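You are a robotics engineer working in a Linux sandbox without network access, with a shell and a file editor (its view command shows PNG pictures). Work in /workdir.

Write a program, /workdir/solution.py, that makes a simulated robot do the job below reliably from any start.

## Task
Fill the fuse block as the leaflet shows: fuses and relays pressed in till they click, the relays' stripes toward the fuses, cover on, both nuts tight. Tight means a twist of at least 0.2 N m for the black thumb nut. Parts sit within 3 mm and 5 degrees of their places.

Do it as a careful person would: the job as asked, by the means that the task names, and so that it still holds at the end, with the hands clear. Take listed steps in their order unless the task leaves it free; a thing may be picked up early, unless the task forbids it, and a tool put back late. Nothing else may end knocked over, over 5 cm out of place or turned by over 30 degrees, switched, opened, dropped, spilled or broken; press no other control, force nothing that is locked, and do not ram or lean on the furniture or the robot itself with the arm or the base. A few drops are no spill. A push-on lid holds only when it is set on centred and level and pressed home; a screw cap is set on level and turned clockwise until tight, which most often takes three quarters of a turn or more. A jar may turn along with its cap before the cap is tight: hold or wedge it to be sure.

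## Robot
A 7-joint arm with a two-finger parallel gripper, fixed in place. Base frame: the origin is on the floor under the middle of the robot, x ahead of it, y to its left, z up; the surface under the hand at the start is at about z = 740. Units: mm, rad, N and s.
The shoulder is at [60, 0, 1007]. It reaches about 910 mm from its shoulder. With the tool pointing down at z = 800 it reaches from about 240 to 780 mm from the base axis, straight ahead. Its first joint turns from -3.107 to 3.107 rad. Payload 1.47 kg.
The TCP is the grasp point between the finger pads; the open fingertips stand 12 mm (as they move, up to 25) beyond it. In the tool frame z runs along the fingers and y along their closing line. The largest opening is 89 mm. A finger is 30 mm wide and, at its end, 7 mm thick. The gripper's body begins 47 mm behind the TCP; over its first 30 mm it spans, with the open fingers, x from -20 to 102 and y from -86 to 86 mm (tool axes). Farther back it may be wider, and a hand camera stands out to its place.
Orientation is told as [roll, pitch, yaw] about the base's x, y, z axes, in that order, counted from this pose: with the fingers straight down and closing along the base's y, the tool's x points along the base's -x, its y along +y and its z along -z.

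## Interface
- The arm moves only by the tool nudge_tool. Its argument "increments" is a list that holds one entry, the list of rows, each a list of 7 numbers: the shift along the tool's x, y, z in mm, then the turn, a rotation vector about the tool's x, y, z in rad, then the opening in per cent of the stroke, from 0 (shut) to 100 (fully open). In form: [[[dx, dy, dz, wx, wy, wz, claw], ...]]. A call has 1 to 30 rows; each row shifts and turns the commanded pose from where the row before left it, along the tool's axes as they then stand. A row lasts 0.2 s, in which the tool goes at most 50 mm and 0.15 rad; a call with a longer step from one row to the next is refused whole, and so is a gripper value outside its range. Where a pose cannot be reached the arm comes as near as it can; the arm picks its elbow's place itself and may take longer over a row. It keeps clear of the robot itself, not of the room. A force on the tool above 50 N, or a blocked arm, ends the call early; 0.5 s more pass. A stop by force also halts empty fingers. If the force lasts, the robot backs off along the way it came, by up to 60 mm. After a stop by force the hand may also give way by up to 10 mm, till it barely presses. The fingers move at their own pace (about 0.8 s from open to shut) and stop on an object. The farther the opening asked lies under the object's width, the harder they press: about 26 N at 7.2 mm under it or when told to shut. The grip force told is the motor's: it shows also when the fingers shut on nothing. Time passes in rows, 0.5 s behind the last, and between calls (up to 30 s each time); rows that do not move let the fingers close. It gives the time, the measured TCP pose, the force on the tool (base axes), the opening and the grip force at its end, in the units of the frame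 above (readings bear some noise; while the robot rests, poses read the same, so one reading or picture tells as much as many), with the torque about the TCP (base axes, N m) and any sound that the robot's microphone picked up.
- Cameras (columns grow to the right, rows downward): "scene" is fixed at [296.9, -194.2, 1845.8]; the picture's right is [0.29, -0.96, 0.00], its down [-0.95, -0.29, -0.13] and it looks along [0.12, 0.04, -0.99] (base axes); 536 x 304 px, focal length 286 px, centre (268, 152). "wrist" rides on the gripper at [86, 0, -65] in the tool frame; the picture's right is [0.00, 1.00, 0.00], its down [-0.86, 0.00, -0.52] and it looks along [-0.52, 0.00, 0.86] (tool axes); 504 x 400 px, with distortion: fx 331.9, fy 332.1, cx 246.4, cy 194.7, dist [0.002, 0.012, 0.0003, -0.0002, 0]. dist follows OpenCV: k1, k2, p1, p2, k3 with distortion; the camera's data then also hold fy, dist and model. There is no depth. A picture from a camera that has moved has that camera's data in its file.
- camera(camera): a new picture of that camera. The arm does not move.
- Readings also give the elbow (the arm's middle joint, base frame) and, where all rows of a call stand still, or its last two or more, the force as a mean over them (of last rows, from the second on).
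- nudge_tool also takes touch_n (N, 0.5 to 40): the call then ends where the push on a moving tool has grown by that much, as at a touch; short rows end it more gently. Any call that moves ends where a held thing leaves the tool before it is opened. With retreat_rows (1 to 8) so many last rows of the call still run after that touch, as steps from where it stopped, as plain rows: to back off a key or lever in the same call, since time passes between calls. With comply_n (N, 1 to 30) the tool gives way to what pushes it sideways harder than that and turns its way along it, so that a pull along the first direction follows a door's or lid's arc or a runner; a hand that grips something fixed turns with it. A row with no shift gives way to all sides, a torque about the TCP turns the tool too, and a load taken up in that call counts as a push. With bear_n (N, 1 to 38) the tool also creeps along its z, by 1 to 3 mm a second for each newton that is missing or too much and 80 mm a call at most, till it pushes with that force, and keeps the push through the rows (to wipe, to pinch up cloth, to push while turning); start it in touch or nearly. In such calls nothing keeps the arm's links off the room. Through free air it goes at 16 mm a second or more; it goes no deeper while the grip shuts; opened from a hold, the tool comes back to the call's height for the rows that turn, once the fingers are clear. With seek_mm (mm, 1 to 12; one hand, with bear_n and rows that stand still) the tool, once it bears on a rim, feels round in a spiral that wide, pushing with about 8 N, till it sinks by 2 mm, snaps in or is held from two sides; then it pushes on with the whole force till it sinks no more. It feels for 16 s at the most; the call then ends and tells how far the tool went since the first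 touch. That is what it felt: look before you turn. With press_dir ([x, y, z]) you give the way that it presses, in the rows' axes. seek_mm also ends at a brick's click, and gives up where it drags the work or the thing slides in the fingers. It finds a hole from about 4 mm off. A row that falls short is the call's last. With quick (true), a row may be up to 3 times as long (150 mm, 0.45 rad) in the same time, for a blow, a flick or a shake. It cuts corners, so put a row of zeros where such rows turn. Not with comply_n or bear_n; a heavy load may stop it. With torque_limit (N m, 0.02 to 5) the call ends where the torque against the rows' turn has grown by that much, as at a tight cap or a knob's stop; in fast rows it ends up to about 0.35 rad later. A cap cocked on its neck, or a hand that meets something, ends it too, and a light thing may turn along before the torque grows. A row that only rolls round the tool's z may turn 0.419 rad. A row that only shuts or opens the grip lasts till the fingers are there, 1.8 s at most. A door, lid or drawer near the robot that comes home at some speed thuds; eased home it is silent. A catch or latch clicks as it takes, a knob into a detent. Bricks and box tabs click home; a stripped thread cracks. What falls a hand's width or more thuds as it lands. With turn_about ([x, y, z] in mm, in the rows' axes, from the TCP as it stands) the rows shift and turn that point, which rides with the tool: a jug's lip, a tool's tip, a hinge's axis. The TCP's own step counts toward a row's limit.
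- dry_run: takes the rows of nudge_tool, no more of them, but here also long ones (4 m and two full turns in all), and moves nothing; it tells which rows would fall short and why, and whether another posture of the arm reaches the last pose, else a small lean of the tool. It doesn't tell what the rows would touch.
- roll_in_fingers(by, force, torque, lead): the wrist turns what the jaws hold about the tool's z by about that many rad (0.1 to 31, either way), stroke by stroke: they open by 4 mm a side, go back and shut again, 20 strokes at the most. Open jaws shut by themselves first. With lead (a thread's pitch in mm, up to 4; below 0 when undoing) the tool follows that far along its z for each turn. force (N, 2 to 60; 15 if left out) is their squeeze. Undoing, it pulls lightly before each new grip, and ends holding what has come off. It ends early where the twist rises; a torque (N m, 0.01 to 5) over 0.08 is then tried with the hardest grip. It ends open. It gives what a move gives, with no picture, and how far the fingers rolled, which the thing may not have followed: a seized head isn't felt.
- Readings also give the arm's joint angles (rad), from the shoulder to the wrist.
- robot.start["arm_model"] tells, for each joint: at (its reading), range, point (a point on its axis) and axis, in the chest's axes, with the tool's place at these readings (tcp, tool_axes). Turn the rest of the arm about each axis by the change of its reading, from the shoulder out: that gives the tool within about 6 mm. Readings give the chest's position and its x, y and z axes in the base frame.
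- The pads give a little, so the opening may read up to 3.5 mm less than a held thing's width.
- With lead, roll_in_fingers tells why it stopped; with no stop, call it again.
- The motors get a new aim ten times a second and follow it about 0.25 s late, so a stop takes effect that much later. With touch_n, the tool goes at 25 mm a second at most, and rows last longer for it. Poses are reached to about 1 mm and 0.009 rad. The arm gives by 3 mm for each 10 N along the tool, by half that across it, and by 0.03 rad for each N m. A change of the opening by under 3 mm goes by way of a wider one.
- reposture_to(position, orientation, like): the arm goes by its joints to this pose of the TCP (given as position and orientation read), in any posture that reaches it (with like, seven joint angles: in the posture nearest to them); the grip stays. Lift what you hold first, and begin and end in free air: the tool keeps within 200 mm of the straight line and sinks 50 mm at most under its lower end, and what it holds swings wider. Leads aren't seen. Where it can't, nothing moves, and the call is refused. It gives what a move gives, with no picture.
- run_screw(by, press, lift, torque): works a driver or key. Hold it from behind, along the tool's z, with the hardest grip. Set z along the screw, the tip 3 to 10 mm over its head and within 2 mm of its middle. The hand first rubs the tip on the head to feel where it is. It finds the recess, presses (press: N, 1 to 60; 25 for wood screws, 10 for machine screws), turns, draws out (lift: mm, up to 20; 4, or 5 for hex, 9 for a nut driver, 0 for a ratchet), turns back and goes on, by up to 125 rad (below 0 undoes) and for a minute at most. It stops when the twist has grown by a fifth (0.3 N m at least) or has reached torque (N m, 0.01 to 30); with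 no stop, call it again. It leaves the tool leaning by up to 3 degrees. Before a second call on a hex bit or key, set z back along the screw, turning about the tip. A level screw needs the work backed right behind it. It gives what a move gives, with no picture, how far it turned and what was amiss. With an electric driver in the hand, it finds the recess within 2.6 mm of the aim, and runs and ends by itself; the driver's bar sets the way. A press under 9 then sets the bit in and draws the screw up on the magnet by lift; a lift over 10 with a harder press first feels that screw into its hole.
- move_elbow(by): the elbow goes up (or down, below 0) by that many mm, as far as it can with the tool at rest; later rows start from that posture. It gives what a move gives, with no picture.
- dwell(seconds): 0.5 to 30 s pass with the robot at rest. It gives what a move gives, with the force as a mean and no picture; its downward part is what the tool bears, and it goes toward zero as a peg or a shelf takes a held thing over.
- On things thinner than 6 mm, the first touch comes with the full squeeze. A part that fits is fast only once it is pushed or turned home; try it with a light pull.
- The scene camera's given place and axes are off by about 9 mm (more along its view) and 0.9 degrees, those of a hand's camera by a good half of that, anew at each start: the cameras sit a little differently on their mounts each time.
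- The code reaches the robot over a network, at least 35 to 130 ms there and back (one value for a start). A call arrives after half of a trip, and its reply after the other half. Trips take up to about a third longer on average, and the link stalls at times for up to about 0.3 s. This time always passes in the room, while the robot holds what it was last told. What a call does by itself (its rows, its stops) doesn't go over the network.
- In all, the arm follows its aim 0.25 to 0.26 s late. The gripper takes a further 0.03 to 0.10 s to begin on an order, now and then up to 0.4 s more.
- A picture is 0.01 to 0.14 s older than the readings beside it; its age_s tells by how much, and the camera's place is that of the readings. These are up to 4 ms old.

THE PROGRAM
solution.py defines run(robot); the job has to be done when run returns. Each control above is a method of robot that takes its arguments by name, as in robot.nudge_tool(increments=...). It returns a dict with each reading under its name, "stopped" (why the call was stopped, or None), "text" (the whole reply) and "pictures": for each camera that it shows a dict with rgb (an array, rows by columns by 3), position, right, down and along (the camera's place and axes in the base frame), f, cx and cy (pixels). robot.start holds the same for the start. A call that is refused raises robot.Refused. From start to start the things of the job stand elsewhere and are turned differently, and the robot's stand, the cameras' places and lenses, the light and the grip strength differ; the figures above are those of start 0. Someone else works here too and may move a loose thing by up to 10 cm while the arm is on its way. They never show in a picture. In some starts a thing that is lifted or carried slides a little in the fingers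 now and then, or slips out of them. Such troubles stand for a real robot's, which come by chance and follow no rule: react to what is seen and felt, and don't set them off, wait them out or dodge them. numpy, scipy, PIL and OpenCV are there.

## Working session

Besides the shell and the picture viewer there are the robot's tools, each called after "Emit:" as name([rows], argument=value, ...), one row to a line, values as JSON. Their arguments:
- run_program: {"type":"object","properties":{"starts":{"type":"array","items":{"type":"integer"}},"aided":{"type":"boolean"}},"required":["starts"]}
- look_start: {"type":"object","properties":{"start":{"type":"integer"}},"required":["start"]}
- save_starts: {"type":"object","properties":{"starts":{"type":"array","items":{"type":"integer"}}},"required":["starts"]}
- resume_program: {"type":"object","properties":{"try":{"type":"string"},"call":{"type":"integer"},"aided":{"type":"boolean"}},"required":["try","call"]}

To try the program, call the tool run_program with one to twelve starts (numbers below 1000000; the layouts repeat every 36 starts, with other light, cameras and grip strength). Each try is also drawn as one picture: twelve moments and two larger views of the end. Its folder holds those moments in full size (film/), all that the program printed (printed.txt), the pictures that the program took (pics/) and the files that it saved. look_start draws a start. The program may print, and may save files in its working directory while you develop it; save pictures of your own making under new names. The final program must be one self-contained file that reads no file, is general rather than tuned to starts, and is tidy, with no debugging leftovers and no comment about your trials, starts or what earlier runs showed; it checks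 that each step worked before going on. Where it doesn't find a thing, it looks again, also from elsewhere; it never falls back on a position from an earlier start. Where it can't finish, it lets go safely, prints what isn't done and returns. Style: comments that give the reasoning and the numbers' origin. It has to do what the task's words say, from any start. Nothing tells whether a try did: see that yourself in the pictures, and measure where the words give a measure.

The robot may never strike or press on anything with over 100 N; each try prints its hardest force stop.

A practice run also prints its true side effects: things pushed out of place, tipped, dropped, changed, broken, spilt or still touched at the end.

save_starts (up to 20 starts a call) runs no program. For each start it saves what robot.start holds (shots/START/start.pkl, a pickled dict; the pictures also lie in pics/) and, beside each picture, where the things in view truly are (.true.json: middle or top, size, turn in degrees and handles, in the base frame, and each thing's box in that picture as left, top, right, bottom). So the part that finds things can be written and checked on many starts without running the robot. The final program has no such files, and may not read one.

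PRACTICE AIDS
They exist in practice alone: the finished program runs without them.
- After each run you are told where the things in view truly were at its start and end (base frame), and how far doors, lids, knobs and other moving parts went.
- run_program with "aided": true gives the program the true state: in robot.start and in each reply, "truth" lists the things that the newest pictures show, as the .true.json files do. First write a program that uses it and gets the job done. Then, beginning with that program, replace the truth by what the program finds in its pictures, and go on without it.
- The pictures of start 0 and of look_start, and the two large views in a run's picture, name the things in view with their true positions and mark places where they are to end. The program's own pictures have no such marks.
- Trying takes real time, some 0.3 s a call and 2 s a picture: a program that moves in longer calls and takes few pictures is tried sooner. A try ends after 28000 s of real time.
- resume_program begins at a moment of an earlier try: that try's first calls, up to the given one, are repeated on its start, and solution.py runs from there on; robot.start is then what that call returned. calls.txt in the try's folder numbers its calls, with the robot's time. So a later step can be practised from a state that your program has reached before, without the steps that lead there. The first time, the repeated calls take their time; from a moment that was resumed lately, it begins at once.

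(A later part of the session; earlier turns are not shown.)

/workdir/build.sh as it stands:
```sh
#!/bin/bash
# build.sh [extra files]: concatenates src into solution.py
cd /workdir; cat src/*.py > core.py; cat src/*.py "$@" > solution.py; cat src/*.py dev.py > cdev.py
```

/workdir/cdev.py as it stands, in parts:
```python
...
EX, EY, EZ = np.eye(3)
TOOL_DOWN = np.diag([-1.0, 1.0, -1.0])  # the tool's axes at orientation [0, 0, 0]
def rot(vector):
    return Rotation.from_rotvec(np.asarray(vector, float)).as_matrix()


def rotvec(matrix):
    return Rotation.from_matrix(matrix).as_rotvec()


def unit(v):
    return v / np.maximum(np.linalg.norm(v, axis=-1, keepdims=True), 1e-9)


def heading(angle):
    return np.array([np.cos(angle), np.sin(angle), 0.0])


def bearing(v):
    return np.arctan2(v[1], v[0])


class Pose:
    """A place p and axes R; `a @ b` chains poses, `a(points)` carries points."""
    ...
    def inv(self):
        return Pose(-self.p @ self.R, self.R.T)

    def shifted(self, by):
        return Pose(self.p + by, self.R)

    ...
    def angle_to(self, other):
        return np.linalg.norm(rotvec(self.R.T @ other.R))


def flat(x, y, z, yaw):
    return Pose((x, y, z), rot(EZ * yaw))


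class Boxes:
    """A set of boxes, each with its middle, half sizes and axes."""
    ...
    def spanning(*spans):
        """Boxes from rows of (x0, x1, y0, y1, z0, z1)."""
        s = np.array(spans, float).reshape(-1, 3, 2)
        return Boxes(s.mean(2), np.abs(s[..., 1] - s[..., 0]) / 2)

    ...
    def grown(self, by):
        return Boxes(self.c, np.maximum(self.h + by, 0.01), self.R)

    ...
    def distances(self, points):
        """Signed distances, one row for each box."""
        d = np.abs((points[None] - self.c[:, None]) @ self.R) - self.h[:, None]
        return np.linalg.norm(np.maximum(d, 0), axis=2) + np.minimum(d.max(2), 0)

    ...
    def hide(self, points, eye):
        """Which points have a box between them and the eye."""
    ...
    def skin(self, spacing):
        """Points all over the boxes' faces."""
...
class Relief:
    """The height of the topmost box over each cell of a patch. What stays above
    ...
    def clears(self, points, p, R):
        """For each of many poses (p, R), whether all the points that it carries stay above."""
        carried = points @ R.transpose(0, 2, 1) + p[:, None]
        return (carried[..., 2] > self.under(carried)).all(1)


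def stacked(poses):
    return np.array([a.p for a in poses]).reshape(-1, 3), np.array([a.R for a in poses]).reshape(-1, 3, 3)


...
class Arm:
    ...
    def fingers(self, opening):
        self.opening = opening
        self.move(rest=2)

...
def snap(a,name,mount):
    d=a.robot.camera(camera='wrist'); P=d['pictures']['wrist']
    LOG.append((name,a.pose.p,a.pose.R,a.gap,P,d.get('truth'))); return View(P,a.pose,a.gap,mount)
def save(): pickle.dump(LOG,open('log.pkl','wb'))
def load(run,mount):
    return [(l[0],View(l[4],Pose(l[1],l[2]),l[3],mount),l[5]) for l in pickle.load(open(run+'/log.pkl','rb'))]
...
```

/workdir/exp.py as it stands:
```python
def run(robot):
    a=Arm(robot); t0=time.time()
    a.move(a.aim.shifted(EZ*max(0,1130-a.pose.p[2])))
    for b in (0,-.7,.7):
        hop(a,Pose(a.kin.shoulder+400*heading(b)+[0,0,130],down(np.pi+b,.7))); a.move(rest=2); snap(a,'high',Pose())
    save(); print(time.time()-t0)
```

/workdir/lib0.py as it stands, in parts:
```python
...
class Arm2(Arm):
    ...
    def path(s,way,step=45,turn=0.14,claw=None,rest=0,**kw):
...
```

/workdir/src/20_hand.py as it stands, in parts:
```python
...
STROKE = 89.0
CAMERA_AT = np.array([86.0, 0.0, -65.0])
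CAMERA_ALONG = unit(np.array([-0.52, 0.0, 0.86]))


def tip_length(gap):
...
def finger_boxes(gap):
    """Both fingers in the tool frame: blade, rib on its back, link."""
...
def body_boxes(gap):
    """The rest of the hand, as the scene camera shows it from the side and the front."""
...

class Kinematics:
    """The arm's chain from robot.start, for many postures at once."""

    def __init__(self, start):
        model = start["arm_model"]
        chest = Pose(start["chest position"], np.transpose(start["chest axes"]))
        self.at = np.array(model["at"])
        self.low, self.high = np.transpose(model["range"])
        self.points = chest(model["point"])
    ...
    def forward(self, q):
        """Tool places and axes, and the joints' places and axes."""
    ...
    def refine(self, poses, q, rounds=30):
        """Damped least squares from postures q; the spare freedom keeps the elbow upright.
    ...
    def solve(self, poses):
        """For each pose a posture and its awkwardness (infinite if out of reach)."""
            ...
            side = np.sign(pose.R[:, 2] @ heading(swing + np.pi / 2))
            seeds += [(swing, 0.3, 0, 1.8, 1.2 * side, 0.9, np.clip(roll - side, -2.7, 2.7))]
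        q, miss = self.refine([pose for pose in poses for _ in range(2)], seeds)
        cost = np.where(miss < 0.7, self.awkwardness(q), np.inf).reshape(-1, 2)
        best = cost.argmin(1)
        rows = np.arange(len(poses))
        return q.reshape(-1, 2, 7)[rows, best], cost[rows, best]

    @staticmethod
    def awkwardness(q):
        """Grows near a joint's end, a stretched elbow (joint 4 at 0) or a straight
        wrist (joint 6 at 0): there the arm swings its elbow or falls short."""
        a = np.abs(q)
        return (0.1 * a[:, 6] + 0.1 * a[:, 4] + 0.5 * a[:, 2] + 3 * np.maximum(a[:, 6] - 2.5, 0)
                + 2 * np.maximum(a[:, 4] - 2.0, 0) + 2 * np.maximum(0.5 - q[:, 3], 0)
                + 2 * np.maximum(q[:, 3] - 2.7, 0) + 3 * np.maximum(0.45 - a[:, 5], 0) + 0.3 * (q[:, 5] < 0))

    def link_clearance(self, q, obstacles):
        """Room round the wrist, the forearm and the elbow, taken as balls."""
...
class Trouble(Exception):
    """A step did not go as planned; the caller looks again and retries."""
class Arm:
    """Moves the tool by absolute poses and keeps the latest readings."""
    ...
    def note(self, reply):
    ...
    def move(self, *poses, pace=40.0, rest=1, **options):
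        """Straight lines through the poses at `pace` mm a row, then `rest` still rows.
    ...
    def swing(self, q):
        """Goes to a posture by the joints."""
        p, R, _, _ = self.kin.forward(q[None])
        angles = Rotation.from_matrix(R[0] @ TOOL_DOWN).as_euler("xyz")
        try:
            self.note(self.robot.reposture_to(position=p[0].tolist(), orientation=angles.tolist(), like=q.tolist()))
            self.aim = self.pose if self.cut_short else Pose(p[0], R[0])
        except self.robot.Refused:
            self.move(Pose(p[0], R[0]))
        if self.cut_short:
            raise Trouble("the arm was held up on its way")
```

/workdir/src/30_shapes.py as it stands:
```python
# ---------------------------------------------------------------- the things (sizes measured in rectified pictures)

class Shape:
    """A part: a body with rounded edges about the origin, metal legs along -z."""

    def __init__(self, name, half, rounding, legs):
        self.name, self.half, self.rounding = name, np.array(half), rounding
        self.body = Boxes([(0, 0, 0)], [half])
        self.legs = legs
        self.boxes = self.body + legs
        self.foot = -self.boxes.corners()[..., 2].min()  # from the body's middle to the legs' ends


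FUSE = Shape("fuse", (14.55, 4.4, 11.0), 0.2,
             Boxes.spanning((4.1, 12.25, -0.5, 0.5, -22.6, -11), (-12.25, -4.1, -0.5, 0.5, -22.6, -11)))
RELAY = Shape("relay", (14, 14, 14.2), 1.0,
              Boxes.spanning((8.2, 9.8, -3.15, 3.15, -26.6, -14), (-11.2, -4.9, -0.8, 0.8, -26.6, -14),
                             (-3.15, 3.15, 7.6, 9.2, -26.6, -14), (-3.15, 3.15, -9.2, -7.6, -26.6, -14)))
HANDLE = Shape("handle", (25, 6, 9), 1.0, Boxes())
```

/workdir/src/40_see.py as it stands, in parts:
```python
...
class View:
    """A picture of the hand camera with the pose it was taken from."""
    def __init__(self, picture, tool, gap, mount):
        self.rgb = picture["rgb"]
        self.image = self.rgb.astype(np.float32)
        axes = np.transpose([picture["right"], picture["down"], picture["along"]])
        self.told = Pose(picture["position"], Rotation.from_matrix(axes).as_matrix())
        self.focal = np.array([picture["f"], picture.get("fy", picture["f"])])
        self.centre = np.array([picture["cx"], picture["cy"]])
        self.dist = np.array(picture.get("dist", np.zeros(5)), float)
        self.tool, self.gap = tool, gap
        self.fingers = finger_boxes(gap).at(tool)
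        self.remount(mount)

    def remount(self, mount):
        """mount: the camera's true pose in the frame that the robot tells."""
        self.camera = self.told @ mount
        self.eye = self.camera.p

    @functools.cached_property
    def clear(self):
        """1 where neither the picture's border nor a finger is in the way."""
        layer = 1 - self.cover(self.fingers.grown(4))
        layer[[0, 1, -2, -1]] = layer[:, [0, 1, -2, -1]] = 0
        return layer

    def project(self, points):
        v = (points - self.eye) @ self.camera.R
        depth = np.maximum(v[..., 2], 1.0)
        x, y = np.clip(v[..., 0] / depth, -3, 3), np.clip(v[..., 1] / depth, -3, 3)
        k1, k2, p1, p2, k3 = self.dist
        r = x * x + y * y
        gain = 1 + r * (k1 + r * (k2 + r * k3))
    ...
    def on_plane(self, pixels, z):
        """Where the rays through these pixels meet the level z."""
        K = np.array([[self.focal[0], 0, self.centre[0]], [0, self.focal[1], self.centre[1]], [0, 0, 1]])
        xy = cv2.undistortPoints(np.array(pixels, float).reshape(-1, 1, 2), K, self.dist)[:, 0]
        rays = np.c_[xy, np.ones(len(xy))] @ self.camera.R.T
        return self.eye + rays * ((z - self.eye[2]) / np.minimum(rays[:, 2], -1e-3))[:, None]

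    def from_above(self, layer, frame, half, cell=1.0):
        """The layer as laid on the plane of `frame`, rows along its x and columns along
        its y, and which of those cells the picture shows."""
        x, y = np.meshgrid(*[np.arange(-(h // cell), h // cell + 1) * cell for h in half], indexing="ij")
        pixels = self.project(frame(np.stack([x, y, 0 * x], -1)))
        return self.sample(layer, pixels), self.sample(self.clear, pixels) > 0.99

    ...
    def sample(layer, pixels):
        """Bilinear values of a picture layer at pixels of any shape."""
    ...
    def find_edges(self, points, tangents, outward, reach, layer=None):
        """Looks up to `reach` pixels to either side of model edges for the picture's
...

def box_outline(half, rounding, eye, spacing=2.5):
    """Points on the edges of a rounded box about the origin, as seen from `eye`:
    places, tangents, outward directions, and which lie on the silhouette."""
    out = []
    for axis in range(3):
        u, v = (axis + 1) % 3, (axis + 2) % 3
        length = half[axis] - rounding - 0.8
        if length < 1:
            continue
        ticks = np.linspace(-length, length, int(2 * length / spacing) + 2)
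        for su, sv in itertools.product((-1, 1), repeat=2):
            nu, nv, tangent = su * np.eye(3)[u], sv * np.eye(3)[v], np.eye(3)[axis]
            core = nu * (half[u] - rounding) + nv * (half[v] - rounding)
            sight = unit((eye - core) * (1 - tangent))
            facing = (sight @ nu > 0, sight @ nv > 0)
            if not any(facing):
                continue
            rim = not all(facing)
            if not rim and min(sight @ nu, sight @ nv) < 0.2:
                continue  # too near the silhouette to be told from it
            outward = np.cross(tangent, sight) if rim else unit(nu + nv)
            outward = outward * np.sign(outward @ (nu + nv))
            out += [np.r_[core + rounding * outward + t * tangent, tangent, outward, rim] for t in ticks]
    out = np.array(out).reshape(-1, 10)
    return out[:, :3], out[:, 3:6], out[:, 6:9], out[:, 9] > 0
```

View /workdir/tmp/a.png

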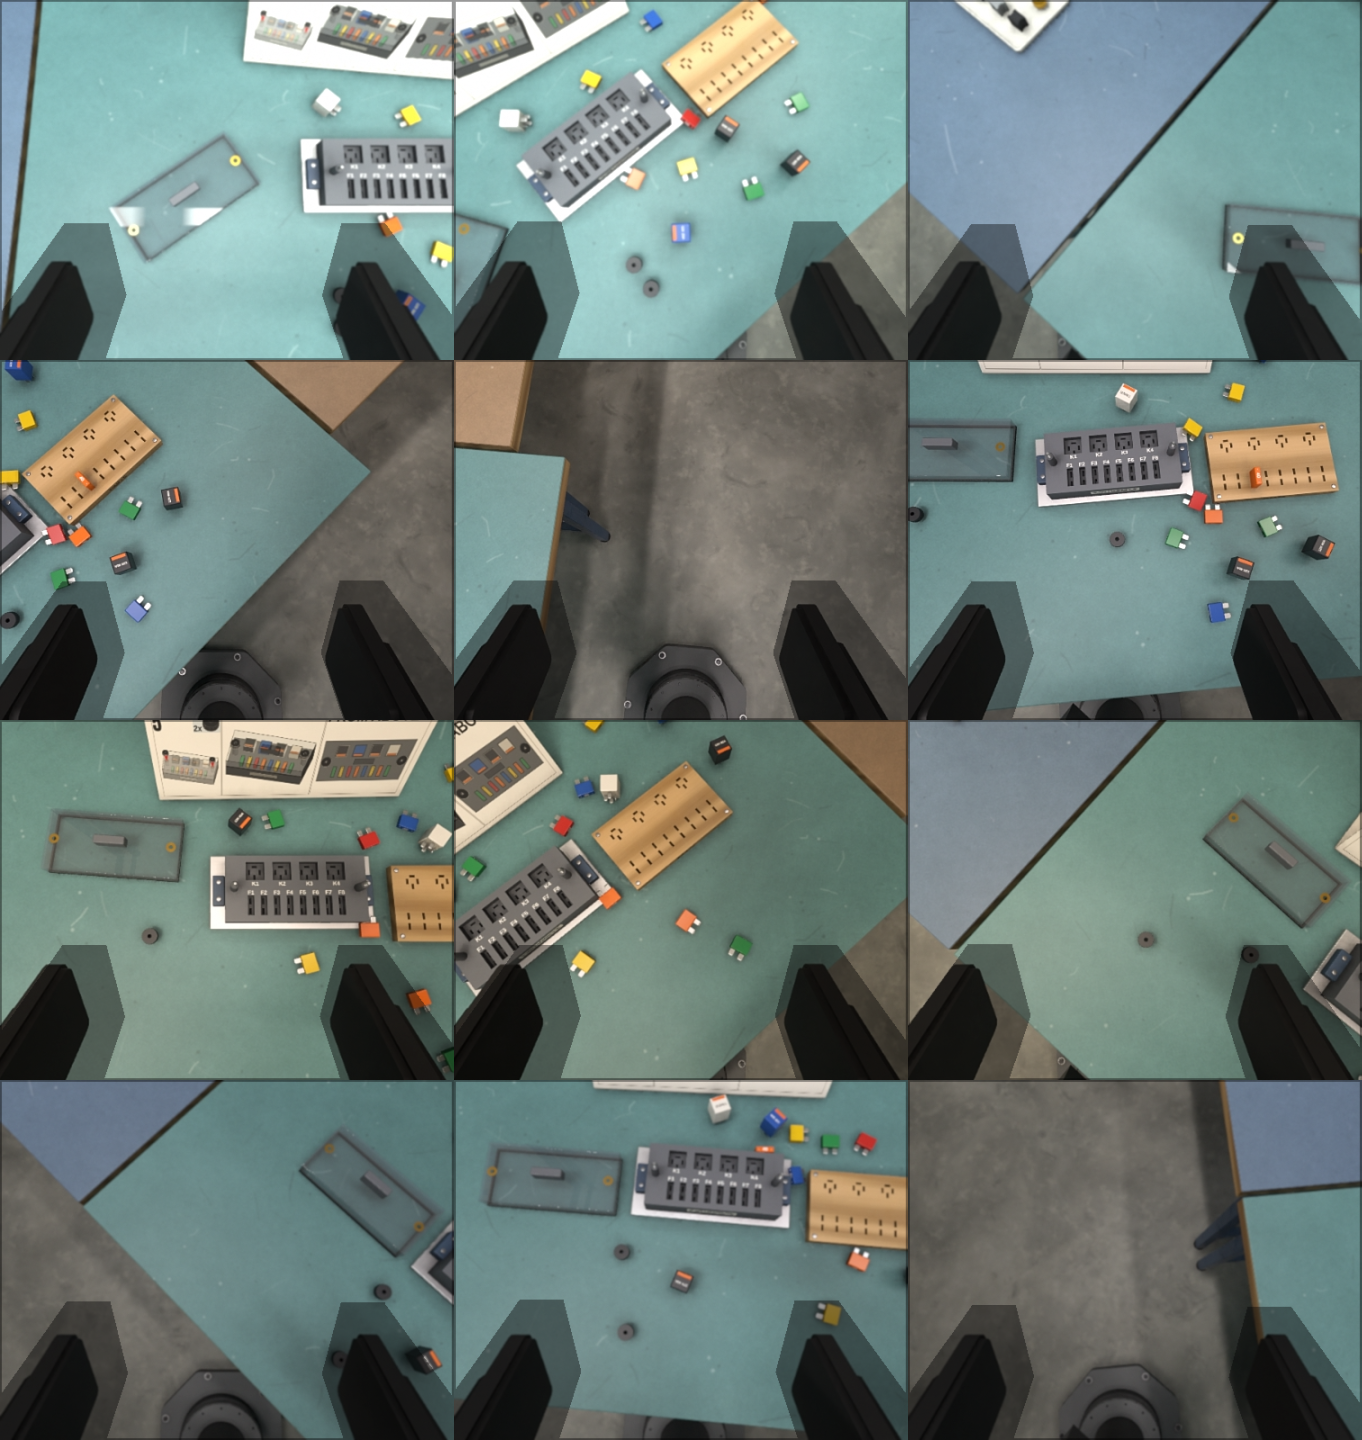

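```bash
cd /workdir && python3 - <<'E'
s=open('src/40_see.py').read()
s=s.replace("self.fingers.grown(4)","self.fingers.grown(1.5)")
s=s.replace('''        self.image = self.rgb.astype(np.float32)
''','''        self.image = self.rgb.astype(np.float32)
        self.light = np.log(self.image.mean(2) + 12)
''')
s=s.replace('''def box_outline(''','''def match(patch, template, frame, cell, turns):
    """Where a template fits best in a patch from View.from_above: (correlation, pose)."""
    template = (template - template.mean()) / (template.std() * template.size)
    middle, size = (np.array(patch.shape) - 1) / 2, template.shape[::-1]
    half = np.array(template.shape) // 2
    found = []
    for turn in turns:
        warp = cv2.getRotationMatrix2D(middle[::-1].tolist(), -np.degrees(turn), 1)
        turned = cv2.warpAffine(patch, warp, patch.shape[::-1], borderMode=cv2.BORDER_REPLICATE)
        spread = np.sqrt(np.abs(cv2.blur(turned ** 2, size) - cv2.blur(turned, size) ** 2) + 0.02 ** 2)
        score = cv2.matchTemplate(turned, template, cv2.TM_CCORR) / spread[half[0]:-half[0], half[1]:-half[1]]
        at = np.unravel_index(score.argmax(), score.shape)
        found.append((score[at], frame @ flat(0, 0, 0, turn) @ Pose((*((at + half - middle) * cell), 0))))
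    return max(found, key=lambda entry: entry[0])


def box_outline(''')
open('src/40_see.py','w').write(s)
s=open('src/30_shapes.py').read().rstrip('\n')
s+='''


class Fixture:
    """Something screwed to the bench, known by the dark openings in its top face.
    Its origin is the middle of that face, with x toward the relays' row."""

    def __init__(self, height, half, openings, boxes):
        self.height, self.half, self.boxes = height, half, boxes
        self.openings = np.array(openings, float)  # rows of x, y, width, length, darkness

    def template(self, cell):
        x, y = np.meshgrid(*[np.arange(-(h // cell), h // cell + 1) * cell for h in self.half], indexing="ij")
        template = np.zeros(x.shape)
        for cx, cy, width, length, darkness in self.openings:
            template -= (darkness * np.clip((width / 2 - abs(x - cx)) / cell + 0.5, 0, 1)
                         * np.clip((length / 2 - abs(y - cy)) / cell + 0.5, 0, 1))
        return cv2.GaussianBlur(template.astype(np.float32), (0, 0), 0.6)

    def rims(self):
        """Points on the openings' rims, their tangents and the directions into the openings."""
        out = []
        for cx, cy, width, length, _ in self.openings:
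            for along, across, long, wide in ((EX, EY, width, length), (EY, EX, length, width)):
                ticks = np.linspace(-1, 1, int(long / 6) + 1) * (long / 2 - 2) if long > 6 else [0]
                out += [np.r_[np.array([cx, cy, 0]) + t * along + s * wide / 2 * across, along, -s * across]
                        for t in ticks for s in (-1, 1)]
        return np.split(np.array(out), 3, axis=1)


RELAY_POCKETS = [(27.0, 63.0 - 42 * k) for k in range(4)]  # K1 to K4
FUSE_POCKETS = [(-27.0, 70.0 - 20 * k) for k in range(8)]  # F1 to F8
STUDS = [(0.0, 96.0), (0.0, -96.0)]
HOLDER_SLOTS = [(-32.35, 84.0 - 24 * k) for k in range(8)]

BLOCK = Fixture(42, (52, 110),
                [(x, y, 29, 29, 0.5) for x, y in RELAY_POCKETS] + [(x, y, 30, 9.8, 1) for x, y in FUSE_POCKETS],
                Boxes.spanning((-52, 52, -110, 110, -42, 0), (-63, 63, -135, 135, -42, -37),
                               (-25, 25, -128, 128, -42, -20), *[(-6, 6, y - 6, y + 6, 0, 25) for _, y in STUDS],
                               *[(-3, 3, y - 3, y + 3, 0, 36) for _, y in STUDS]))
HOLDER = Fixture(16, (60, 105),
                 [(x + side, y, 10.6, 3.6, 1) for x, y in HOLDER_SLOTS for side in (-8.4, 8.4)]
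                 + [(32.7 + x, 72.0 - 48 * k + y, *size, 1) for k in range(4) for x, y, size in
                    ((9, 0, (3.6, 8.9)), (-8, 0, (8.9, 3.6)), (0, 8.4, (8.9, 3.6)), (0, -8.4, (8.9, 3.6)))],
                 Boxes.spanning((-60, 60, -105, 105, -16, 0)))


'''
open('src/30_shapes.py','w').write(s)
E
cat > src/50_fix.py <<'E'
# ---------------------------------------------------------------- finding the block and the holder

def match_fixture(fixture, view, frame, reach, turns, cell):
    patch, seen = view.from_above(view.light, frame, np.add(reach, fixture.half), cell)
    if seen.mean() < 0.1:
        return 0.0, frame
    # Closing fills the openings in; the difference keeps them alone, free of grain and shade.
    width = 2 * int(1.2 * fixture.openings[:, 2:4].min(1).max() / cell / 2 + 1) + 1
    dark = patch - cv2.morphologyEx(patch, cv2.MORPH_CLOSE, np.ones((width, width), np.uint8))
    return match(np.maximum(dark, -0.8) * seen, fixture.template(cell), frame, cell, turns)


def search_fixture(fixture, view, table):
    """Looks for a fixture anywhere in an overview, turned any way."""
    z = table + fixture.height
    frame = Pose(view.on_plane([view.centre], z)[0])
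    _, pose = match_fixture(fixture, view, frame, 420 - np.array(fixture.half), np.radians(np.arange(0, 360, 3)), 2.5)
    return match_fixture(fixture, view, pose, 30, np.radians(np.arange(-3, 3.1, 0.5)), 1.5)


def calibrate(views, poses):
    """Solves for the camera's seat on the hand together with the fixtures' poses: with
    the wrong seat, views from different sides disagree. Returns the seat, the poses,
    the table's height and the median miss in pixels."""
    fixtures = list(poses)

    def unpack(x):
        mount = Pose(x[:3], rot(x[3:6] / 300))
        for view in views:
            view.remount(mount)
        return mount, {f: flat(*(poses[f].p + [*x[7 + 3 * k:9 + 3 * k], x[6]]),
                               bearing(poses[f].R[:, 0]) + x[9 + 3 * k] / 100) for k, f in enumerate(fixtures)}

    def misses(x, marks):
        placed = unpack(x)[1]
        return np.concatenate([((view.project(placed[f](points)) - pixels) * normals).sum(1)
                               for view, f, points, pixels, normals in marks] + [x / 20])

    x = np.zeros(7 + 3 * len(fixtures))
    for reach in (None, 2.5, 1.5):  # first the whole pattern, then each rim by itself
        marks = []
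        for (f, pose), view in itertools.product(unpack(x)[1].items(), views):
            points, tangents, inward = f.rims()
            shown = view.sample(view.clear, view.project(pose(points))) > 0.99
            if reach is None and shown.mean() > 0.7:
                score, matched = match_fixture(f, view, pose, 18, np.radians(np.arange(-3, 3.1, 0.5)), 1.0)
                if score > 0.45:
                    some = points[shown][::8]
                    marks += [(view, f, some, view.project(matched(some)), way) for way in np.eye(2)]
            elif reach and shown.any():
                pixels, normals, strength = view.find_edges(pose(points), tangents @ pose.R.T, inward @ pose.R.T,
                                                            reach, view.image.mean(2))
                good = shown & (strength > 10)
                marks.append((view, f, points[good], pixels[good], normals[good]))
        fit = least_squares(misses, x, args=(marks,), loss="cauchy", f_scale=0.5 if reach else 2.0)
        x = fit.x
    mount, placed = unpack(x)
    return mount, placed, placed[BLOCK].p[2] - BLOCK.height, np.median(np.abs(fit.fun))


E
./build.sh dev.py exp.py; cat > tmp/v.py <<'E'
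import sys,glob; sys.path.insert(0,'/workdir')
from cdev import *
for r in sorted(glob.glob('runs/015*')):
    for n,v,_ in load(r,Pose()):
        t=time.time(); o=[]
        for f in (BLOCK,HOLDER):
            s,p=search_fixture(f,v,740); o+=[round(float(s),2),p.p[:2].round(),np.degrees(bearing(p.R[:,0])).round(1)]
        print(r,*o,round(time.time()-t,1))
vs=[v for n,v,_ in load('runs/008_start0',Pose()) if n=='stud']+[v for n,v,_ in load('runs/011_start0',Pose())[6:9]]
t=time.time(); m,P,z,e=calibrate(vs,{BLOCK:flat(574,-115,782,.01),HOLDER:flat(549,-385,756,-.01)})
print(m.p,rotvec(m.R)*1000,[(p.p,np.degrees(bearing(p.R[:,0]))) for p in P.values()],z,e,time.time()-t)
E
python3 tmp/v.py
```

```text
runs/015_start14 0.83 [ 565. -270.] -0.5 0.2 [ 638. -221.] -7.0 0.4
runs/015_start14 0.73 [ 570. -264.] -0.5 0.84 [ 551. -536.] 0.0 0.4
runs/015_start14 0.37 [546. 645.] 4.0 0.16 [480. 104.] -56.5 0.4
runs/015_start2 0.33 [620. 265.] -46.0 0.88 [700. 225.] 45.0 0.4
runs/015_start2 0.36 [ 558. -390.] -133.0 0.18 [ 773. -282.] -136.0 0.4
runs/015_start2 0.66 [518. 426.] 44.5 0.9 [695. 223.] 45.0 0.4
runs/015_start35 0.66 [ 570. -117.] -0.5 0.5 [ 552. -293.] 0.5 0.4
runs/015_start35 0.73 [ 575. -112.] -0.5 0.92 [ 557. -385.] 0.5 0.4
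runs/015_start35 0.34 [693. 148.] -6.5 0.18 [513. 157.] -83.5 0.4
runs/015_start7 0.34 [ 668. -196.] -44.0 0.17 [ 585. -223.] 136.0 0.4
runs/015_start7 0.69 [ 497. -449.] -45.0 0.74 [ 327. -595.] -45.0 0.4
runs/015_start7 0.32 [683. 382.] 133.5 0.13 [729. 220.] 47.0 0.4
[ 0.65 -2.61  1.  ] [-5.79 -3.64  0.78] [(array([ 570.21, -119.16,  783.23]), np.float64(-0.019070066821136766)), (array([ 552.37, -389.03,  757.23]), np.float64(-0.02385791510086316))] 741.2296775250176 0.23767306182819437 0.5873005390167236
```

```bash
cd /workdir && cat > tmp/v.py <<'E'
import sys,glob,json; sys.path.insert(0,'/workdir')
from cdev import *
import matplotlib
E
cat > truth.py <<'E'
import json,numpy as np
def truth(k):
    out={}
    for c in ('scene','wrist'):
        d=json.load(open(f'/workdir/shots/{k%36}/pics/000_{c}.true.json'))
        d=d if isinstance(d,list) else d.get('things',d)
        for t in d: out[(t['name'],tuple(t['centre']))]=t
    return list(out.values())
E
python3 - <<'E'
from cdev import *
from truth import truth
im=np.full((900,1400,3),255,np.uint8); A=[]
for k in range(36):
    T=truth(k); L=[t for t in T if t['name']=='leaflet']
    if not L: print(k,'no leaflet'); continue
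    L=L[0]; F=flat(*L['centre'],np.radians(L['yaw']+90)).inv()
    print(k,len(T),L['centre'][:2],L['yaw'],end=' | ')
    for t in T+[dict(name='base',centre=[60,0,0])]:
        p=F(t['centre']); col={'fuse':(0,0,255),'relay':(255,0,0),'nut':(0,0,0),'cover':(0,160,0),'leaflet':(0,0,0),'base':(200,0,200)}[t['name'].split()[-1]]
        cv2.circle(im,(int(600-p[1]),int(50-p[0])),4,col,-1)
for x in range(0,900,100): cv2.line(im,(0,50+x),(1400,50+x),(200,200,200)); cv2.putText(im,str(-x),(0,50+x),0,.5,(0,0,0))
for y in range(-800,600,100): cv2.line(im,(600-y,0),(600-y,900),(200,200,200)); cv2.putText(im,str(y),(600-y,20),0,.5,(0,0,0))
cv2.imwrite('tmp/a.png',cv2.resize(im,None,fx=.7,fy=.7,interpolation=cv2.INTER_AREA))
E
```

```text
0 16 [851.0, -21.0] -87.0 | 1 no leaflet
2 no leaflet
3 no leaflet
4 no leaflet
5 no leaflet
6 no leaflet
7 no leaflet
8 no leaflet
9 no leaflet
10 no leaflet
11 no leaflet
12 no leaflet
13 no leaflet
14 no leaflet
15 no leaflet
16 no leaflet
17 no leaflet
18 no leaflet
19 no leaflet
20 no leaflet
21 no leaflet
22 no leaflet
23 no leaflet
24 no leaflet
25 no leaflet
26 no leaflet
27 no leaflet
28 no leaflet
29 no leaflet
30 no leaflet
31 no leaflet
32 no leaflet
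33 no leaflet
34 no leaflet
35 no leaflet
```

View /workdir/tmp/a.png

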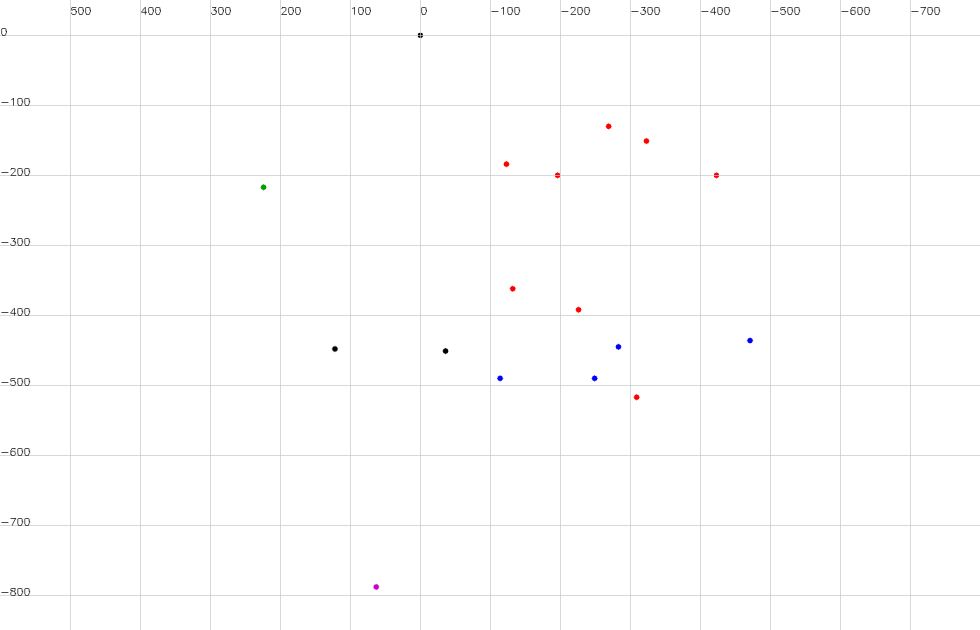

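```bash
cd /workdir && python3 - <<'E'
s=open('src/20_hand.py').read()
s=s.replace('''CAMERA_AT = np.array([86.0, 0.0, -65.0])
CAMERA_ALONG = unit(np.array([-0.52, 0.0, 0.86]))
''','''CAMERA_ALONG = unit(np.array([-0.52, 0.0, 0.86]))
CAMERA = Pose((86, 0, -65), np.transpose([EY, np.cross(CAMERA_ALONG, EY), CAMERA_ALONG]))
''')
s=s.replace('''class Kinematics:''','''@functools.cache
def hand_points(gap, spacing):
    return (finger_boxes(gap) + body_boxes(gap)).skin(spacing)


class Kinematics:''')
s=s.replace('''    @staticmethod
    def awkwardness''','''    def pose(self, q):
        p, R, _, _ = self.forward(q[None])
        return Pose(p[0], R[0])

    @staticmethod
    def awkwardness''')
s=s.replace('''        p, R, _, _ = self.kin.forward(q[None])
        angles = Rotation.from_matrix(R[0] @ TOOL_DOWN).as_euler("xyz")
        try:
            self.note(self.robot.reposture_to(position=p[0].tolist(), orientation=angles.tolist(), like=q.tolist()))
            self.aim = self.pose if self.cut_short else Pose(p[0], R[0])
        except self.robot.Refused:
            self.move(Pose(p[0], R[0]))
''','''        pose = self.kin.pose(q)
        angles = Rotation.from_matrix(pose.R @ TOOL_DOWN).as_euler("xyz")
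        try:
            self.note(self.robot.reposture_to(position=pose.p.tolist(), orientation=angles.tolist(), like=q.tolist()))
            self.aim = self.pose if self.cut_short else pose
        except self.robot.Refused:
            self.move(pose)
''')
open('src/20_hand.py','w').write(s)
s=open('dev.py').read().replace("CAMERA_AT","CAMERA.p")
open('dev.py','w').write(s)
s=open('src/40_see.py').read()
s=s.replace('''        self.light = np.log(self.image.mean(2) + 12)
''','''        self.light = np.log(self.image.mean(2) + 12)
        logs = np.log(self.image + 12)
        self.tint = logs[..., ::2] - logs[..., 1:2]  # red and blue against green: shade hardly alters them
''')
open('src/40_see.py','w').write(s)
E
cat > src/60_move.py <<'E'
# ---------------------------------------------------------------- moving about and looking

class Bench:
    """What is known to stand where."""

    def __init__(self, shoulder):
        self.table = 740.0  # from the robot's description; calibrate() corrects it
        self.mount = Pose()
        self.fixtures = {}
        self.things = []
        x, y, z = shoulder
        self.column = Boxes.spanning((x - 65, x + 65, y - 65, y + 65, 0, z + 60))
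        # Until the leaflet is found, anything as tall as it may stand anywhere.
        self.furniture = Boxes.spanning((-2000, 2000, -2000, 2000, 0, self.table + 270))

    def obstacles(self, without=None):
        boxes = self.column + self.furniture
        for fixture, pose in self.fixtures.items():
            boxes = boxes + fixture.boxes.at(pose)
        for thing in self.things:
            if thing is not without:
                boxes = boxes + thing.shape.boxes.at(thing.pose)
        return boxes

    def relief(self, margin, middle, reach, cell, without=None):
        return Relief(self.obstacles(without).grown(margin), self.table + margin, middle, reach, cell)


class Pilot:
    """Takes the hand through free air, and to places to look from."""

    MARGIN = 12  # mm; the arm's model is good to 6
    LIFTS = (0, 20, 45, 75, 110, 160, 220)

    def __init__(self, arm, bench):
        self.arm, self.bench, self.kin = arm, bench, arm.kin

    def links_clear(self, q):
        floor = Boxes.spanning((-2000, 2000, -2000, 2000, 0, self.bench.table))
        return self.kin.link_clearance(q, self.bench.obstacles() + floor) > 5

    def go(self, target, load=Boxes(), posture=None):
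        """Straight up, across by the joints and straight down, no higher than need be,
        so that a part that slips out falls only a little. load: in the tool frame."""
        arm, kin = self.arm, self.kin
        relief = self.bench.relief(self.MARGIN, kin.shoulder, 1100, 4)
        points = np.concatenate([hand_points(round(arm.gap), 14), load.skin(10)])
        if posture is None:
            posture = kin.solve([target])[0][0]

        def above(pose, q):
            postures, miss = kin.refine([pose.shifted(h * EZ) for h in self.LIFTS], [q] * len(self.LIFTS))
            free = relief.clears(points, *kin.forward(postures)[:2])
            return [(h, q) for h, q, ok in zip(self.LIFTS, postures, free & (miss < 1)) if ok]

        def passable(route):
            q = np.concatenate([np.linspace(a, b, int(np.abs(b - a).max() / 0.06) + 2) for a, b in zip(route, route[1:])])
            return relief.clears(points, *kin.forward(q)[:2]).all() and self.links_clear(q).all()

        def perch(q):  # drawn in and high, on the bearing of q
            return np.array([bearing(kin.pose(q).p - kin.shoulder), -0.4, 0, 1.9, 0, 1.4, q[6]])

        ends = sorted(itertools.product(above(arm.pose, arm.q), above(target, posture)),
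                      key=lambda pair: max(pair[0][0], pair[1][0]) + 0.3 * (pair[0][0] + pair[1][0]))
        routes = [(up, down, [a, b]) for (up, a), (down, b) in ends]
        routes += [(up, down, [a, perch(a), perch(b), b]) for (up, a), (down, b) in ends[::-1][:6]]
        for up, down, route in routes:
            if passable(route):
                break
        else:
            raise Trouble("no free way there")
        if up:
            arm.move(arm.pose.shifted(up * EZ), rest=0)
        for a, b in zip(route, route[1:]):
            # Short legs keep the robot's own path close to the one that was checked.
            legs = int(np.max(np.abs(b - a) / (1.0, 0.8, 1.0, 0.8, 1.3, 1.0, 2.2))) + 1
            for q in np.linspace(a, b, legs + 1)[1:]:
                arm.swing(q)
        if down and not arm.move(target, pace=25, rest=0):
            raise Trouble("the hand was held up on its way down")

    def picture(self):
        self.arm.move(rest=2)  # the picture is older than the readings: stand still for it
        picture = self.arm.robot.camera(camera="wrist")["pictures"]["wrist"]
        return View(picture, self.arm.pose, self.arm.gap, self.bench.mount)

    def look(self, point, distance, slant, earlier=(), spin=0.0):
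        """A picture with `point` in its middle, from about `slant` off the vertical and from
        another side than the earlier ones; `spin` also asks for another turn of the camera."""
        outward = bearing(point - self.kin.shoulder)
        cameras, costs = [], []
        for lean, count in ((0, 1), (0.3, 6), (0.55, 8), (0.8, 8)):
            for side, turn in itertools.product(np.arange(count) * 2 * np.pi / count, np.arange(-3, 4) * 0.7):
                along = -np.cos(lean) * EZ + np.sin(lean) * heading(outward + side)
                right = unit(np.cross(along, heading(outward + turn)))
                cameras.append(Pose(point - distance * along, np.transpose([right, np.cross(along, right), along])))
                costs.append(4 * abs(lean - slant))
        tools = [camera @ CAMERA.inv() for camera in cameras]
        relief = self.bench.relief(self.MARGIN + 8, point, 700, 4)
        free = np.flatnonzero(relief.clears(hand_points(round(self.arm.gap), 14), *stacked(tools)))
        if not len(free):
            raise Trouble("nowhere to look from")
        q, cost = self.kin.solve([tools[k] for k in free])
        cost += np.where(self.links_clear(q), 0, np.inf) + 0.25 * np.abs(q - self.arm.q).max(1)
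        near = point + np.array([(10, 0, 0), (-10, 0, 0), (0, 10, 0), (0, -10, 0)])
        screens = self.bench.obstacles()
        screens = screens[screens.distances(point[None])[:, 0] > 4]
        for row, k in enumerate(free):
            cost[row] += costs[k] + 3 * screens.near(point, 150).hide(near, cameras[k].p).mean()
            for view in earlier:
                apart = np.linalg.norm(unit(view.eye - point) + cameras[k].R[:, 2])
                cost[row] += 3 * np.exp(-(apart / 0.5) ** 2) + spin * np.exp(-view.camera.angle_to(cameras[k]) ** 2)
        for row in np.argsort(cost)[:4]:
            if np.isfinite(cost[row]):
                try:
                    self.go(tools[free[row]], posture=q[row])
                    return self.picture()
                except Trouble:
                    continue
        raise Trouble("nowhere to look from")


E
cat >> src/50_fix.py <<'E'
def mat_tint(views, block, table):
    """The mat's colour: it is most of what lies round the block."""
    patches = [view.from_above(view.tint, Pose([*block.p[:2], table]), (300, 300), 6) for view in views]
    return np.median(np.concatenate([patch[seen] for patch, seen in patches]), 0)


def find_leaflet(views, block, table, mat):
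    """The leaflet's A-frame (420 wide, 193 deep, 265 high) and the wall that it stands
    before, as boxes. It is found by its front foot: bright card with mat on three sides."""
    frame = Pose([*block((200, 0, 0))[:2], table], block.R)
    total, count = 0.0, 0.0
    for view in views:
        card = np.clip(2 * np.linalg.norm(view.tint - mat, axis=2) / np.linalg.norm(mat) - 0.5, 0, 1)
        patch, seen = view.from_above((card * (view.light > np.median(view.light))).astype(np.float32), frame, (220, 520), 2)
        total, count = total + patch * seen, count + seen
    template = np.zeros((25, 241), np.float32)
    template[12:, 15:-15] = 1
    score, foot = match((total / np.maximum(count, 1)).astype(np.float32), template, frame, 2, np.radians(np.arange(-30, 31)))
    slope = np.arctan2(193 / 2, 265)
    card = Boxes([(50, 0, 132)], [(4, 213, 142)], rot(slope * EY)[None])
    return score, (card + Boxes.spanning((96, 200, -213, 213, 0, 268), (230, 330, -900, 900, 0, 1200))).at(foot)


E
cat > src/80_job.py <<'E'
# ---------------------------------------------------------------- the job

class Job:
    def __init__(self, robot):
        self.arm = Arm(robot)
        self.bench = Bench(self.arm.kin.shoulder)
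        self.pilot = Pilot(self.arm, self.bench)

    def overview(self, way, lean):
        """A picture from high above the bench, on a bearing from the shoulder."""
        tool = Pose(self.arm.kin.shoulder + 390 * heading(way) + 140 * EZ,
                    rot((way + np.pi) * EZ) @ rot(lean * EY) @ TOOL_DOWN)
        self.pilot.go(tool)
        return self.pilot.picture()

    def find_fixtures(self):
        """Finds the block, the holder and the leaflet, and calibrates the camera on them."""
        bench, views = self.bench, []
        found = {BLOCK: (0, None), HOLDER: (0, None)}

        def search(way, lean):
            views.append(self.overview(way, lean))
            for fixture in found:
                found[fixture] = max(found[fixture], search_fixture(fixture, views[-1], bench.table), key=lambda e: e[0])

        # A whole pattern correlates by 0.65 or more, anything else by 0.5 at most.
        sweep = [(way, lean) for lean in (0.75, 1.0, 0.5) for way in (-0.2, 0.5, -0.9, 1.2, -1.5)]
        while sweep and found[BLOCK][0] < 0.55:
            search(*sweep.pop(0))
        if found[BLOCK][0] < 0.45:
            raise Trouble("the fuse block was not found")
        way = bearing(found[BLOCK][1].p - self.arm.kin.shoulder)
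        for side in (0.35, -0.35):
            search(way + side, 0.95)
        while sweep and found[HOLDER][0] < 0.62:
            search(*sweep.pop(0))
        if found[HOLDER][0] < 0.45:
            raise Trouble("the parts holder was not found")
        bench.fixtures = {fixture: pose for fixture, (_, pose) in found.items()}
        bench.mat = mat_tint(views, bench.fixtures[BLOCK], bench.table)
        score, bench.furniture = find_leaflet(views, bench.fixtures[BLOCK], bench.table, bench.mat)
        # Loose things are not mapped yet: keep above the tallest of them.
        leaflet = bench.furniture
        bench.furniture = leaflet + Boxes.spanning((-2000, 2000, -2000, 2000, 0, bench.table + 55))
        close = []
        for fixture, pose in bench.fixtures.items():
            own = []
            for distance, slant in ((260, 0.55), (230, 0.55), (260, 0.8), (230, 0.55), (260, 0.3)):
                own.append(self.pilot.look(pose.p + EZ, distance, slant, own, spin=2.5))
            close += own
        bench.mount, bench.fixtures, bench.table, miss = calibrate(close, bench.fixtures)
        print("calibrated", score, bench.mount.p, rotvec(bench.mount.R) * 1000, bench.table, miss)
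        for view in views:
            view.remount(bench.mount)
        self.first_views = views + close
        self.leaflet = leaflet

    def survey(self):
        block, views = self.bench.fixtures[BLOCK], []
        for x, ys in ((-170, (-440, -220, 0, 220, 400)), (90, (400, 220, 0, -220, -440))):
            for y in ys:
                try:
                    views.append(self.pilot.look(block((x, y, -BLOCK.height + 5)), 340, 0.0))
                except Trouble as trouble:
                    print(trouble)
        return views


E
cat > exp.py <<'E'
def run(robot):
    T={}
    for name in ('nudge_tool','reposture_to','camera'):
        def wrap(f,name):
            def g(**k):
                t=time.time(); r=f(**k); e=T.setdefault(name,[0,0]); e[0]+=1; e[1]+=time.time()-t; return r
            return g
        setattr(robot,name,wrap(getattr(robot,name),name))
    old=Pilot.picture
    def picture(self):
        self.arm.move(rest=2); return snap(self.arm,'v',self.bench.mount)
    Pilot.picture=picture
    t=time.time(); j=Job(robot)
    try:
        j.find_fixtures(); j.survey()
    finally:
        save(); pickle.dump((j.bench.mount.p,j.bench.mount.R,[(p.p,p.R) for p in j.bench.fixtures.values()],j.bench.table,j.bench.mat,len(j.first_views)),open('cal.pkl','wb'))
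    print(round(time.time()-t),{k:(v[0],round(v[1])) for k,v in T.items()})
E
./build.sh dev.py exp.py; cat > tmp/v.py <<'E'
import sys,glob; sys.path.insert(0,'/workdir')
from cdev import *
for r in sorted(glob.glob('runs/015*')):
    vs=[v for n,v,_ in load(r,Pose())]
    s,b=max((search_fixture(BLOCK,v,740) for v in vs),key=lambda e:e[0])
    m=mat_tint(vs,b,740); s,B=find_leaflet(vs,b,740,m); print(r,m,s,b.inv()(B.c[0]),np.degrees(bearing(B.R[1][:,0])))
E
python3 tmp/v.py
```

```text
runs/015_start14 [-0.23 -0.01] 0.96524715 [241.94  20.42  90.  ] -5.5
runs/015_start2 [-0.2  -0.01] 0.89801234 [235.61  16.96  90.  ] 39.50000000000001
runs/015_start35 [-0.16 -0.09] 0.94713223 [217.64  10.62  90.  ] 1.5
runs/015_start7 [-0.22 -0.01] 0.78554857 [233.43  11.77  90.  ] -42.00000000000002
```

Emit:
run_program(starts=[0,2], aided=true)

```text
start 0: the program crashed; ended at 0 s after 0 calls; force stops 0; side effects: none; picture: runs/016_start0/film.png
truly, at the start (base frame, mm): clear cover middle [622.0, 191.0, 763.0], turned -58.0 degrees; black relay middle [367.0, -161.0, 760.0], turned -112.0 degrees; blue relay middle [440.0, -515.0, 754.0], turned -49.0 degrees; black relay middle [421.0, -327.0, 754.0], turned -92.0 degrees; white relay middle [374.0, -296.0, 760.0], turned 109.0 degrees; green blade fuse middle [673.0, -154.0, 744.0], turned 65.0 degrees; yellow blade fuse middle [350.0, -357.0, 744.0], turned 171.0 degrees; red blade fuse middle [717.0, -352.0, 744.0], turned -82.0 degrees; orange blade fuse middle [735.0, -297.0, 744.0], turned 24.0 degrees; blue blade fuse middle [471.0, -268.0, 744.0], turned 32.0 degrees; yellow blade fuse middle [673.0, -454.0, 744.0], turned 86.0 degrees; orange blade fuse middle [496.0, -172.0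, 749.0], turned 0.0 degrees; green blade fuse middle [661.0, -228.0, 744.0], turned 147.0 degrees; black thumb nut middle [402.0, -81.0, 747.0], turned -126.0 degrees; black thumb nut middle [397.0, 77.0, 747.0], turned -104.0 degrees; leaflet middle [851.0, -21.0, 873.0], turned -87.0 degrees
truly, at the end (base frame, mm): clear cover middle [622.0, 191.0, 763.0], turned -58.0 degrees; black relay middle [367.0, -161.0, 760.0], turned -112.0 degrees; blue relay middle [440.0, -515.0, 754.0], turned -49.0 degrees; black relay middle [421.0, -327.0, 754.0], turned -92.0 degrees; white relay middle [374.0, -296.0, 760.0], turned 109.0 degrees; green blade fuse middle [673.0, -154.0, 744.0], turned 65.0 degrees; yellow blade fuse middle [350.0, -357.0, 744.0], turned 171.0 degrees; red blade fuse middle [717.0, -352.0, 744.0], turned -82.0 degrees; orange blade fuse middle [735.0, -297.0, 744.0], turned 24.0 degrees; blue blade fuse middle [471.0, -268.0, 744.0], turned 32.0 degrees; yellow blade fuse middle [673.0, -454.0, 744.0], turned 86.0 degrees; orange blade fuse middle [496.0, -172.0, 749.0], turned 0.0 degrees; green blade fuse middle [661.0, -228.0, 744.0], turned 147.0 degrees; black thumb nut middle [402.0, -81.0, 747.0], turned -126.0 degrees; black thumb nut middle [397.0, 77.0, 747.0], turned -104.0 degrees; leaflet middle [851.0, -21.0, 873.0], turned -87.0 degrees
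Traceback (most recent call last):
  File "solution.py", line 938, in run
    j.find_fixtures(); j.survey()
    ~~~~~~~~~~~~~~~^^
  File "solution.py", line 817, in find_fixtures
    search(*sweep.pop(0))
    ~~~~~~^^^^^^^^^^^^^^^
  File "solution.py", line 810, in search
    views.append(self.overview(way, lean))
                 ~~~~~~~~~~~~~^^^^^^^^^^^
  File "solution.py", line 801, in overview
    self.pilot.go(tool)
    ~~~~~~~~~~~~~^^^^^^
  File "solution.py", line 713, in go
    points = np.concatenate([hand_points(round(arm.gap), 14), load.skin(10)])
                                                              ~~~~~~~~~^^^^
  File "solution.py", line 133, in skin
    return np.concatenate(out)
           ~~~~~~~~~~~~~~^^^^^
ValueError: need at least one array to concatenate

During handling of the above exception, another exception occurred:

Traceback (most recent call last):
  File "solution.py", line 940, in run
    save(); pickle.dump((j.bench.mount.p,j.bench.mount.R,[(p.p,p.R) for p in j.bench.fixtures.values()],j.bench.table,j.bench.mat,len(j.first_views)),open('cal.pkl','wb'))
                                                                                                                      ^^^^^^^^^^^
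AttributeError: 'Bench' object has no attribute 'mat'

start 2: the program crashed; ended at 0 s after 0 calls; force stops 0; side effects: none; picture: runs/016_start2/film.png
truly, at the start (base frame, mm): clear cover middle [359.0, 661.0, 763.0], turned -50.0 degrees; black relay middle [516.0, 153.0, 760.0], turned 110.0 degrees; blue relay middle [861.0, 353.0, 760.0], turned -1.0 degrees; black relay middle [622.0, 78.0, 760.0], turned 11.0 degrees; white relay middle [627.0, 481.0, 760.0], turned 101.0 degrees; green blade fuse middle [494.0, 258.0, 744.0], turned 109.0 degrees; yellow blade fuse middle [660.0, 360.0, 751.0], turned 135.0 degrees; red blade fuse middle [565.0, 278.0, 749.0], turned -158.0 degrees; orange blade fuse middle [653.0, 223.0, 762.0], turned 134.0 degrees; blue blade fuse middle [445.0, 131.0, 744.0], turned 139.0 degrees; yellow blade fuse middle [771.0, 349.0, 744.0], turned -67.0 degrees; orange blade fuse middle [567.0, 239.0, 744.0], turned -146.0 degrees; green blade fuse middle [613.0, 152.0, 744.0], turned 152.0 degrees; black thumb nut middle [428.0, 335.0, 747.0], turned -17.0 degrees; black thumb nut middle [241.0, 626.0, 747.0], turned -122.0 degrees
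truly, at the end (base frame, mm): clear cover middle [359.0, 661.0, 763.0], turned -50.0 degrees; black relay middle [516.0, 153.0, 760.0], turned 110.0 degrees; blue relay middle [861.0, 353.0, 760.0], turned -1.0 degrees; black relay middle [622.0, 78.0, 760.0], turned 11.0 degrees; white relay middle [627.0, 481.0, 760.0], turned 101.0 degrees; green blade fuse middle [494.0, 258.0, 744.0], turned 109.0 degrees; yellow blade fuse middle [660.0, 360.0, 751.0], turned 135.0 degrees; red blade fuse middle [565.0, 278.0, 749.0], turned -158.0 degrees; orange blade fuse middle [653.0, 223.0, 762.0], turned 134.0 degrees; blue blade fuse middle [445.0, 131.0, 744.0], turned 139.0 degrees; yellow blade fuse middle [771.0, 349.0, 744.0], turned -67.0 degrees; orange blade fuse middle [567.0, 239.0, 744.0], turned -146.0 degrees; green blade fuse middle [613.0, 152.0, 744.0], turned 152.0 degrees; black thumb nut middle [428.0, 335.0, 747.0], turned -17.0 degrees; black thumb nut middle [241.0, 626.0, 747.0], turned -122.0 degrees
Traceback (most recent call last):
  File "solution.py", line 938, in run
    j.find_fixtures(); j.survey()
    ~~~~~~~~~~~~~~~^^
  File "solution.py", line 817, in find_fixtures
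    search(*sweep.pop(0))
    ~~~~~~^^^^^^^^^^^^^^^
  File "solution.py", line 810, in search
    views.append(self.overview(way, lean))
                 ~~~~~~~~~~~~~^^^^^^^^^^^
  File "solution.py", line 801, in overview
    self.pilot.go(tool)
    ~~~~~~~~~~~~~^^^^^^
  File "solution.py", line 713, in go
    points = np.concatenate([hand_points(round(arm.gap), 14), load.skin(10)])
                                                              ~~~~~~~~~^^^^
  File "solution.py", line 133, in skin
    return np.concatenate(out)
           ~~~~~~~~~~~~~~^^^^^
ValueError: need at least one array to concatenate

During handling of the above exception, another exception occurred:

Traceback (most recent call last):
  File "solution.py", line 940, in run
    save(); pickle.dump((j.bench.mount.p,j.bench.mount.R,[(p.p,p.R) for p in j.bench.fixtures.values()],j.bench.table,j.bench.mat,len(j.first_views)),open('cal.pkl','wb'))
                                                                                                                      ^^^^^^^^^^^
AttributeError: 'Bench' object has no attribute 'mat'
```

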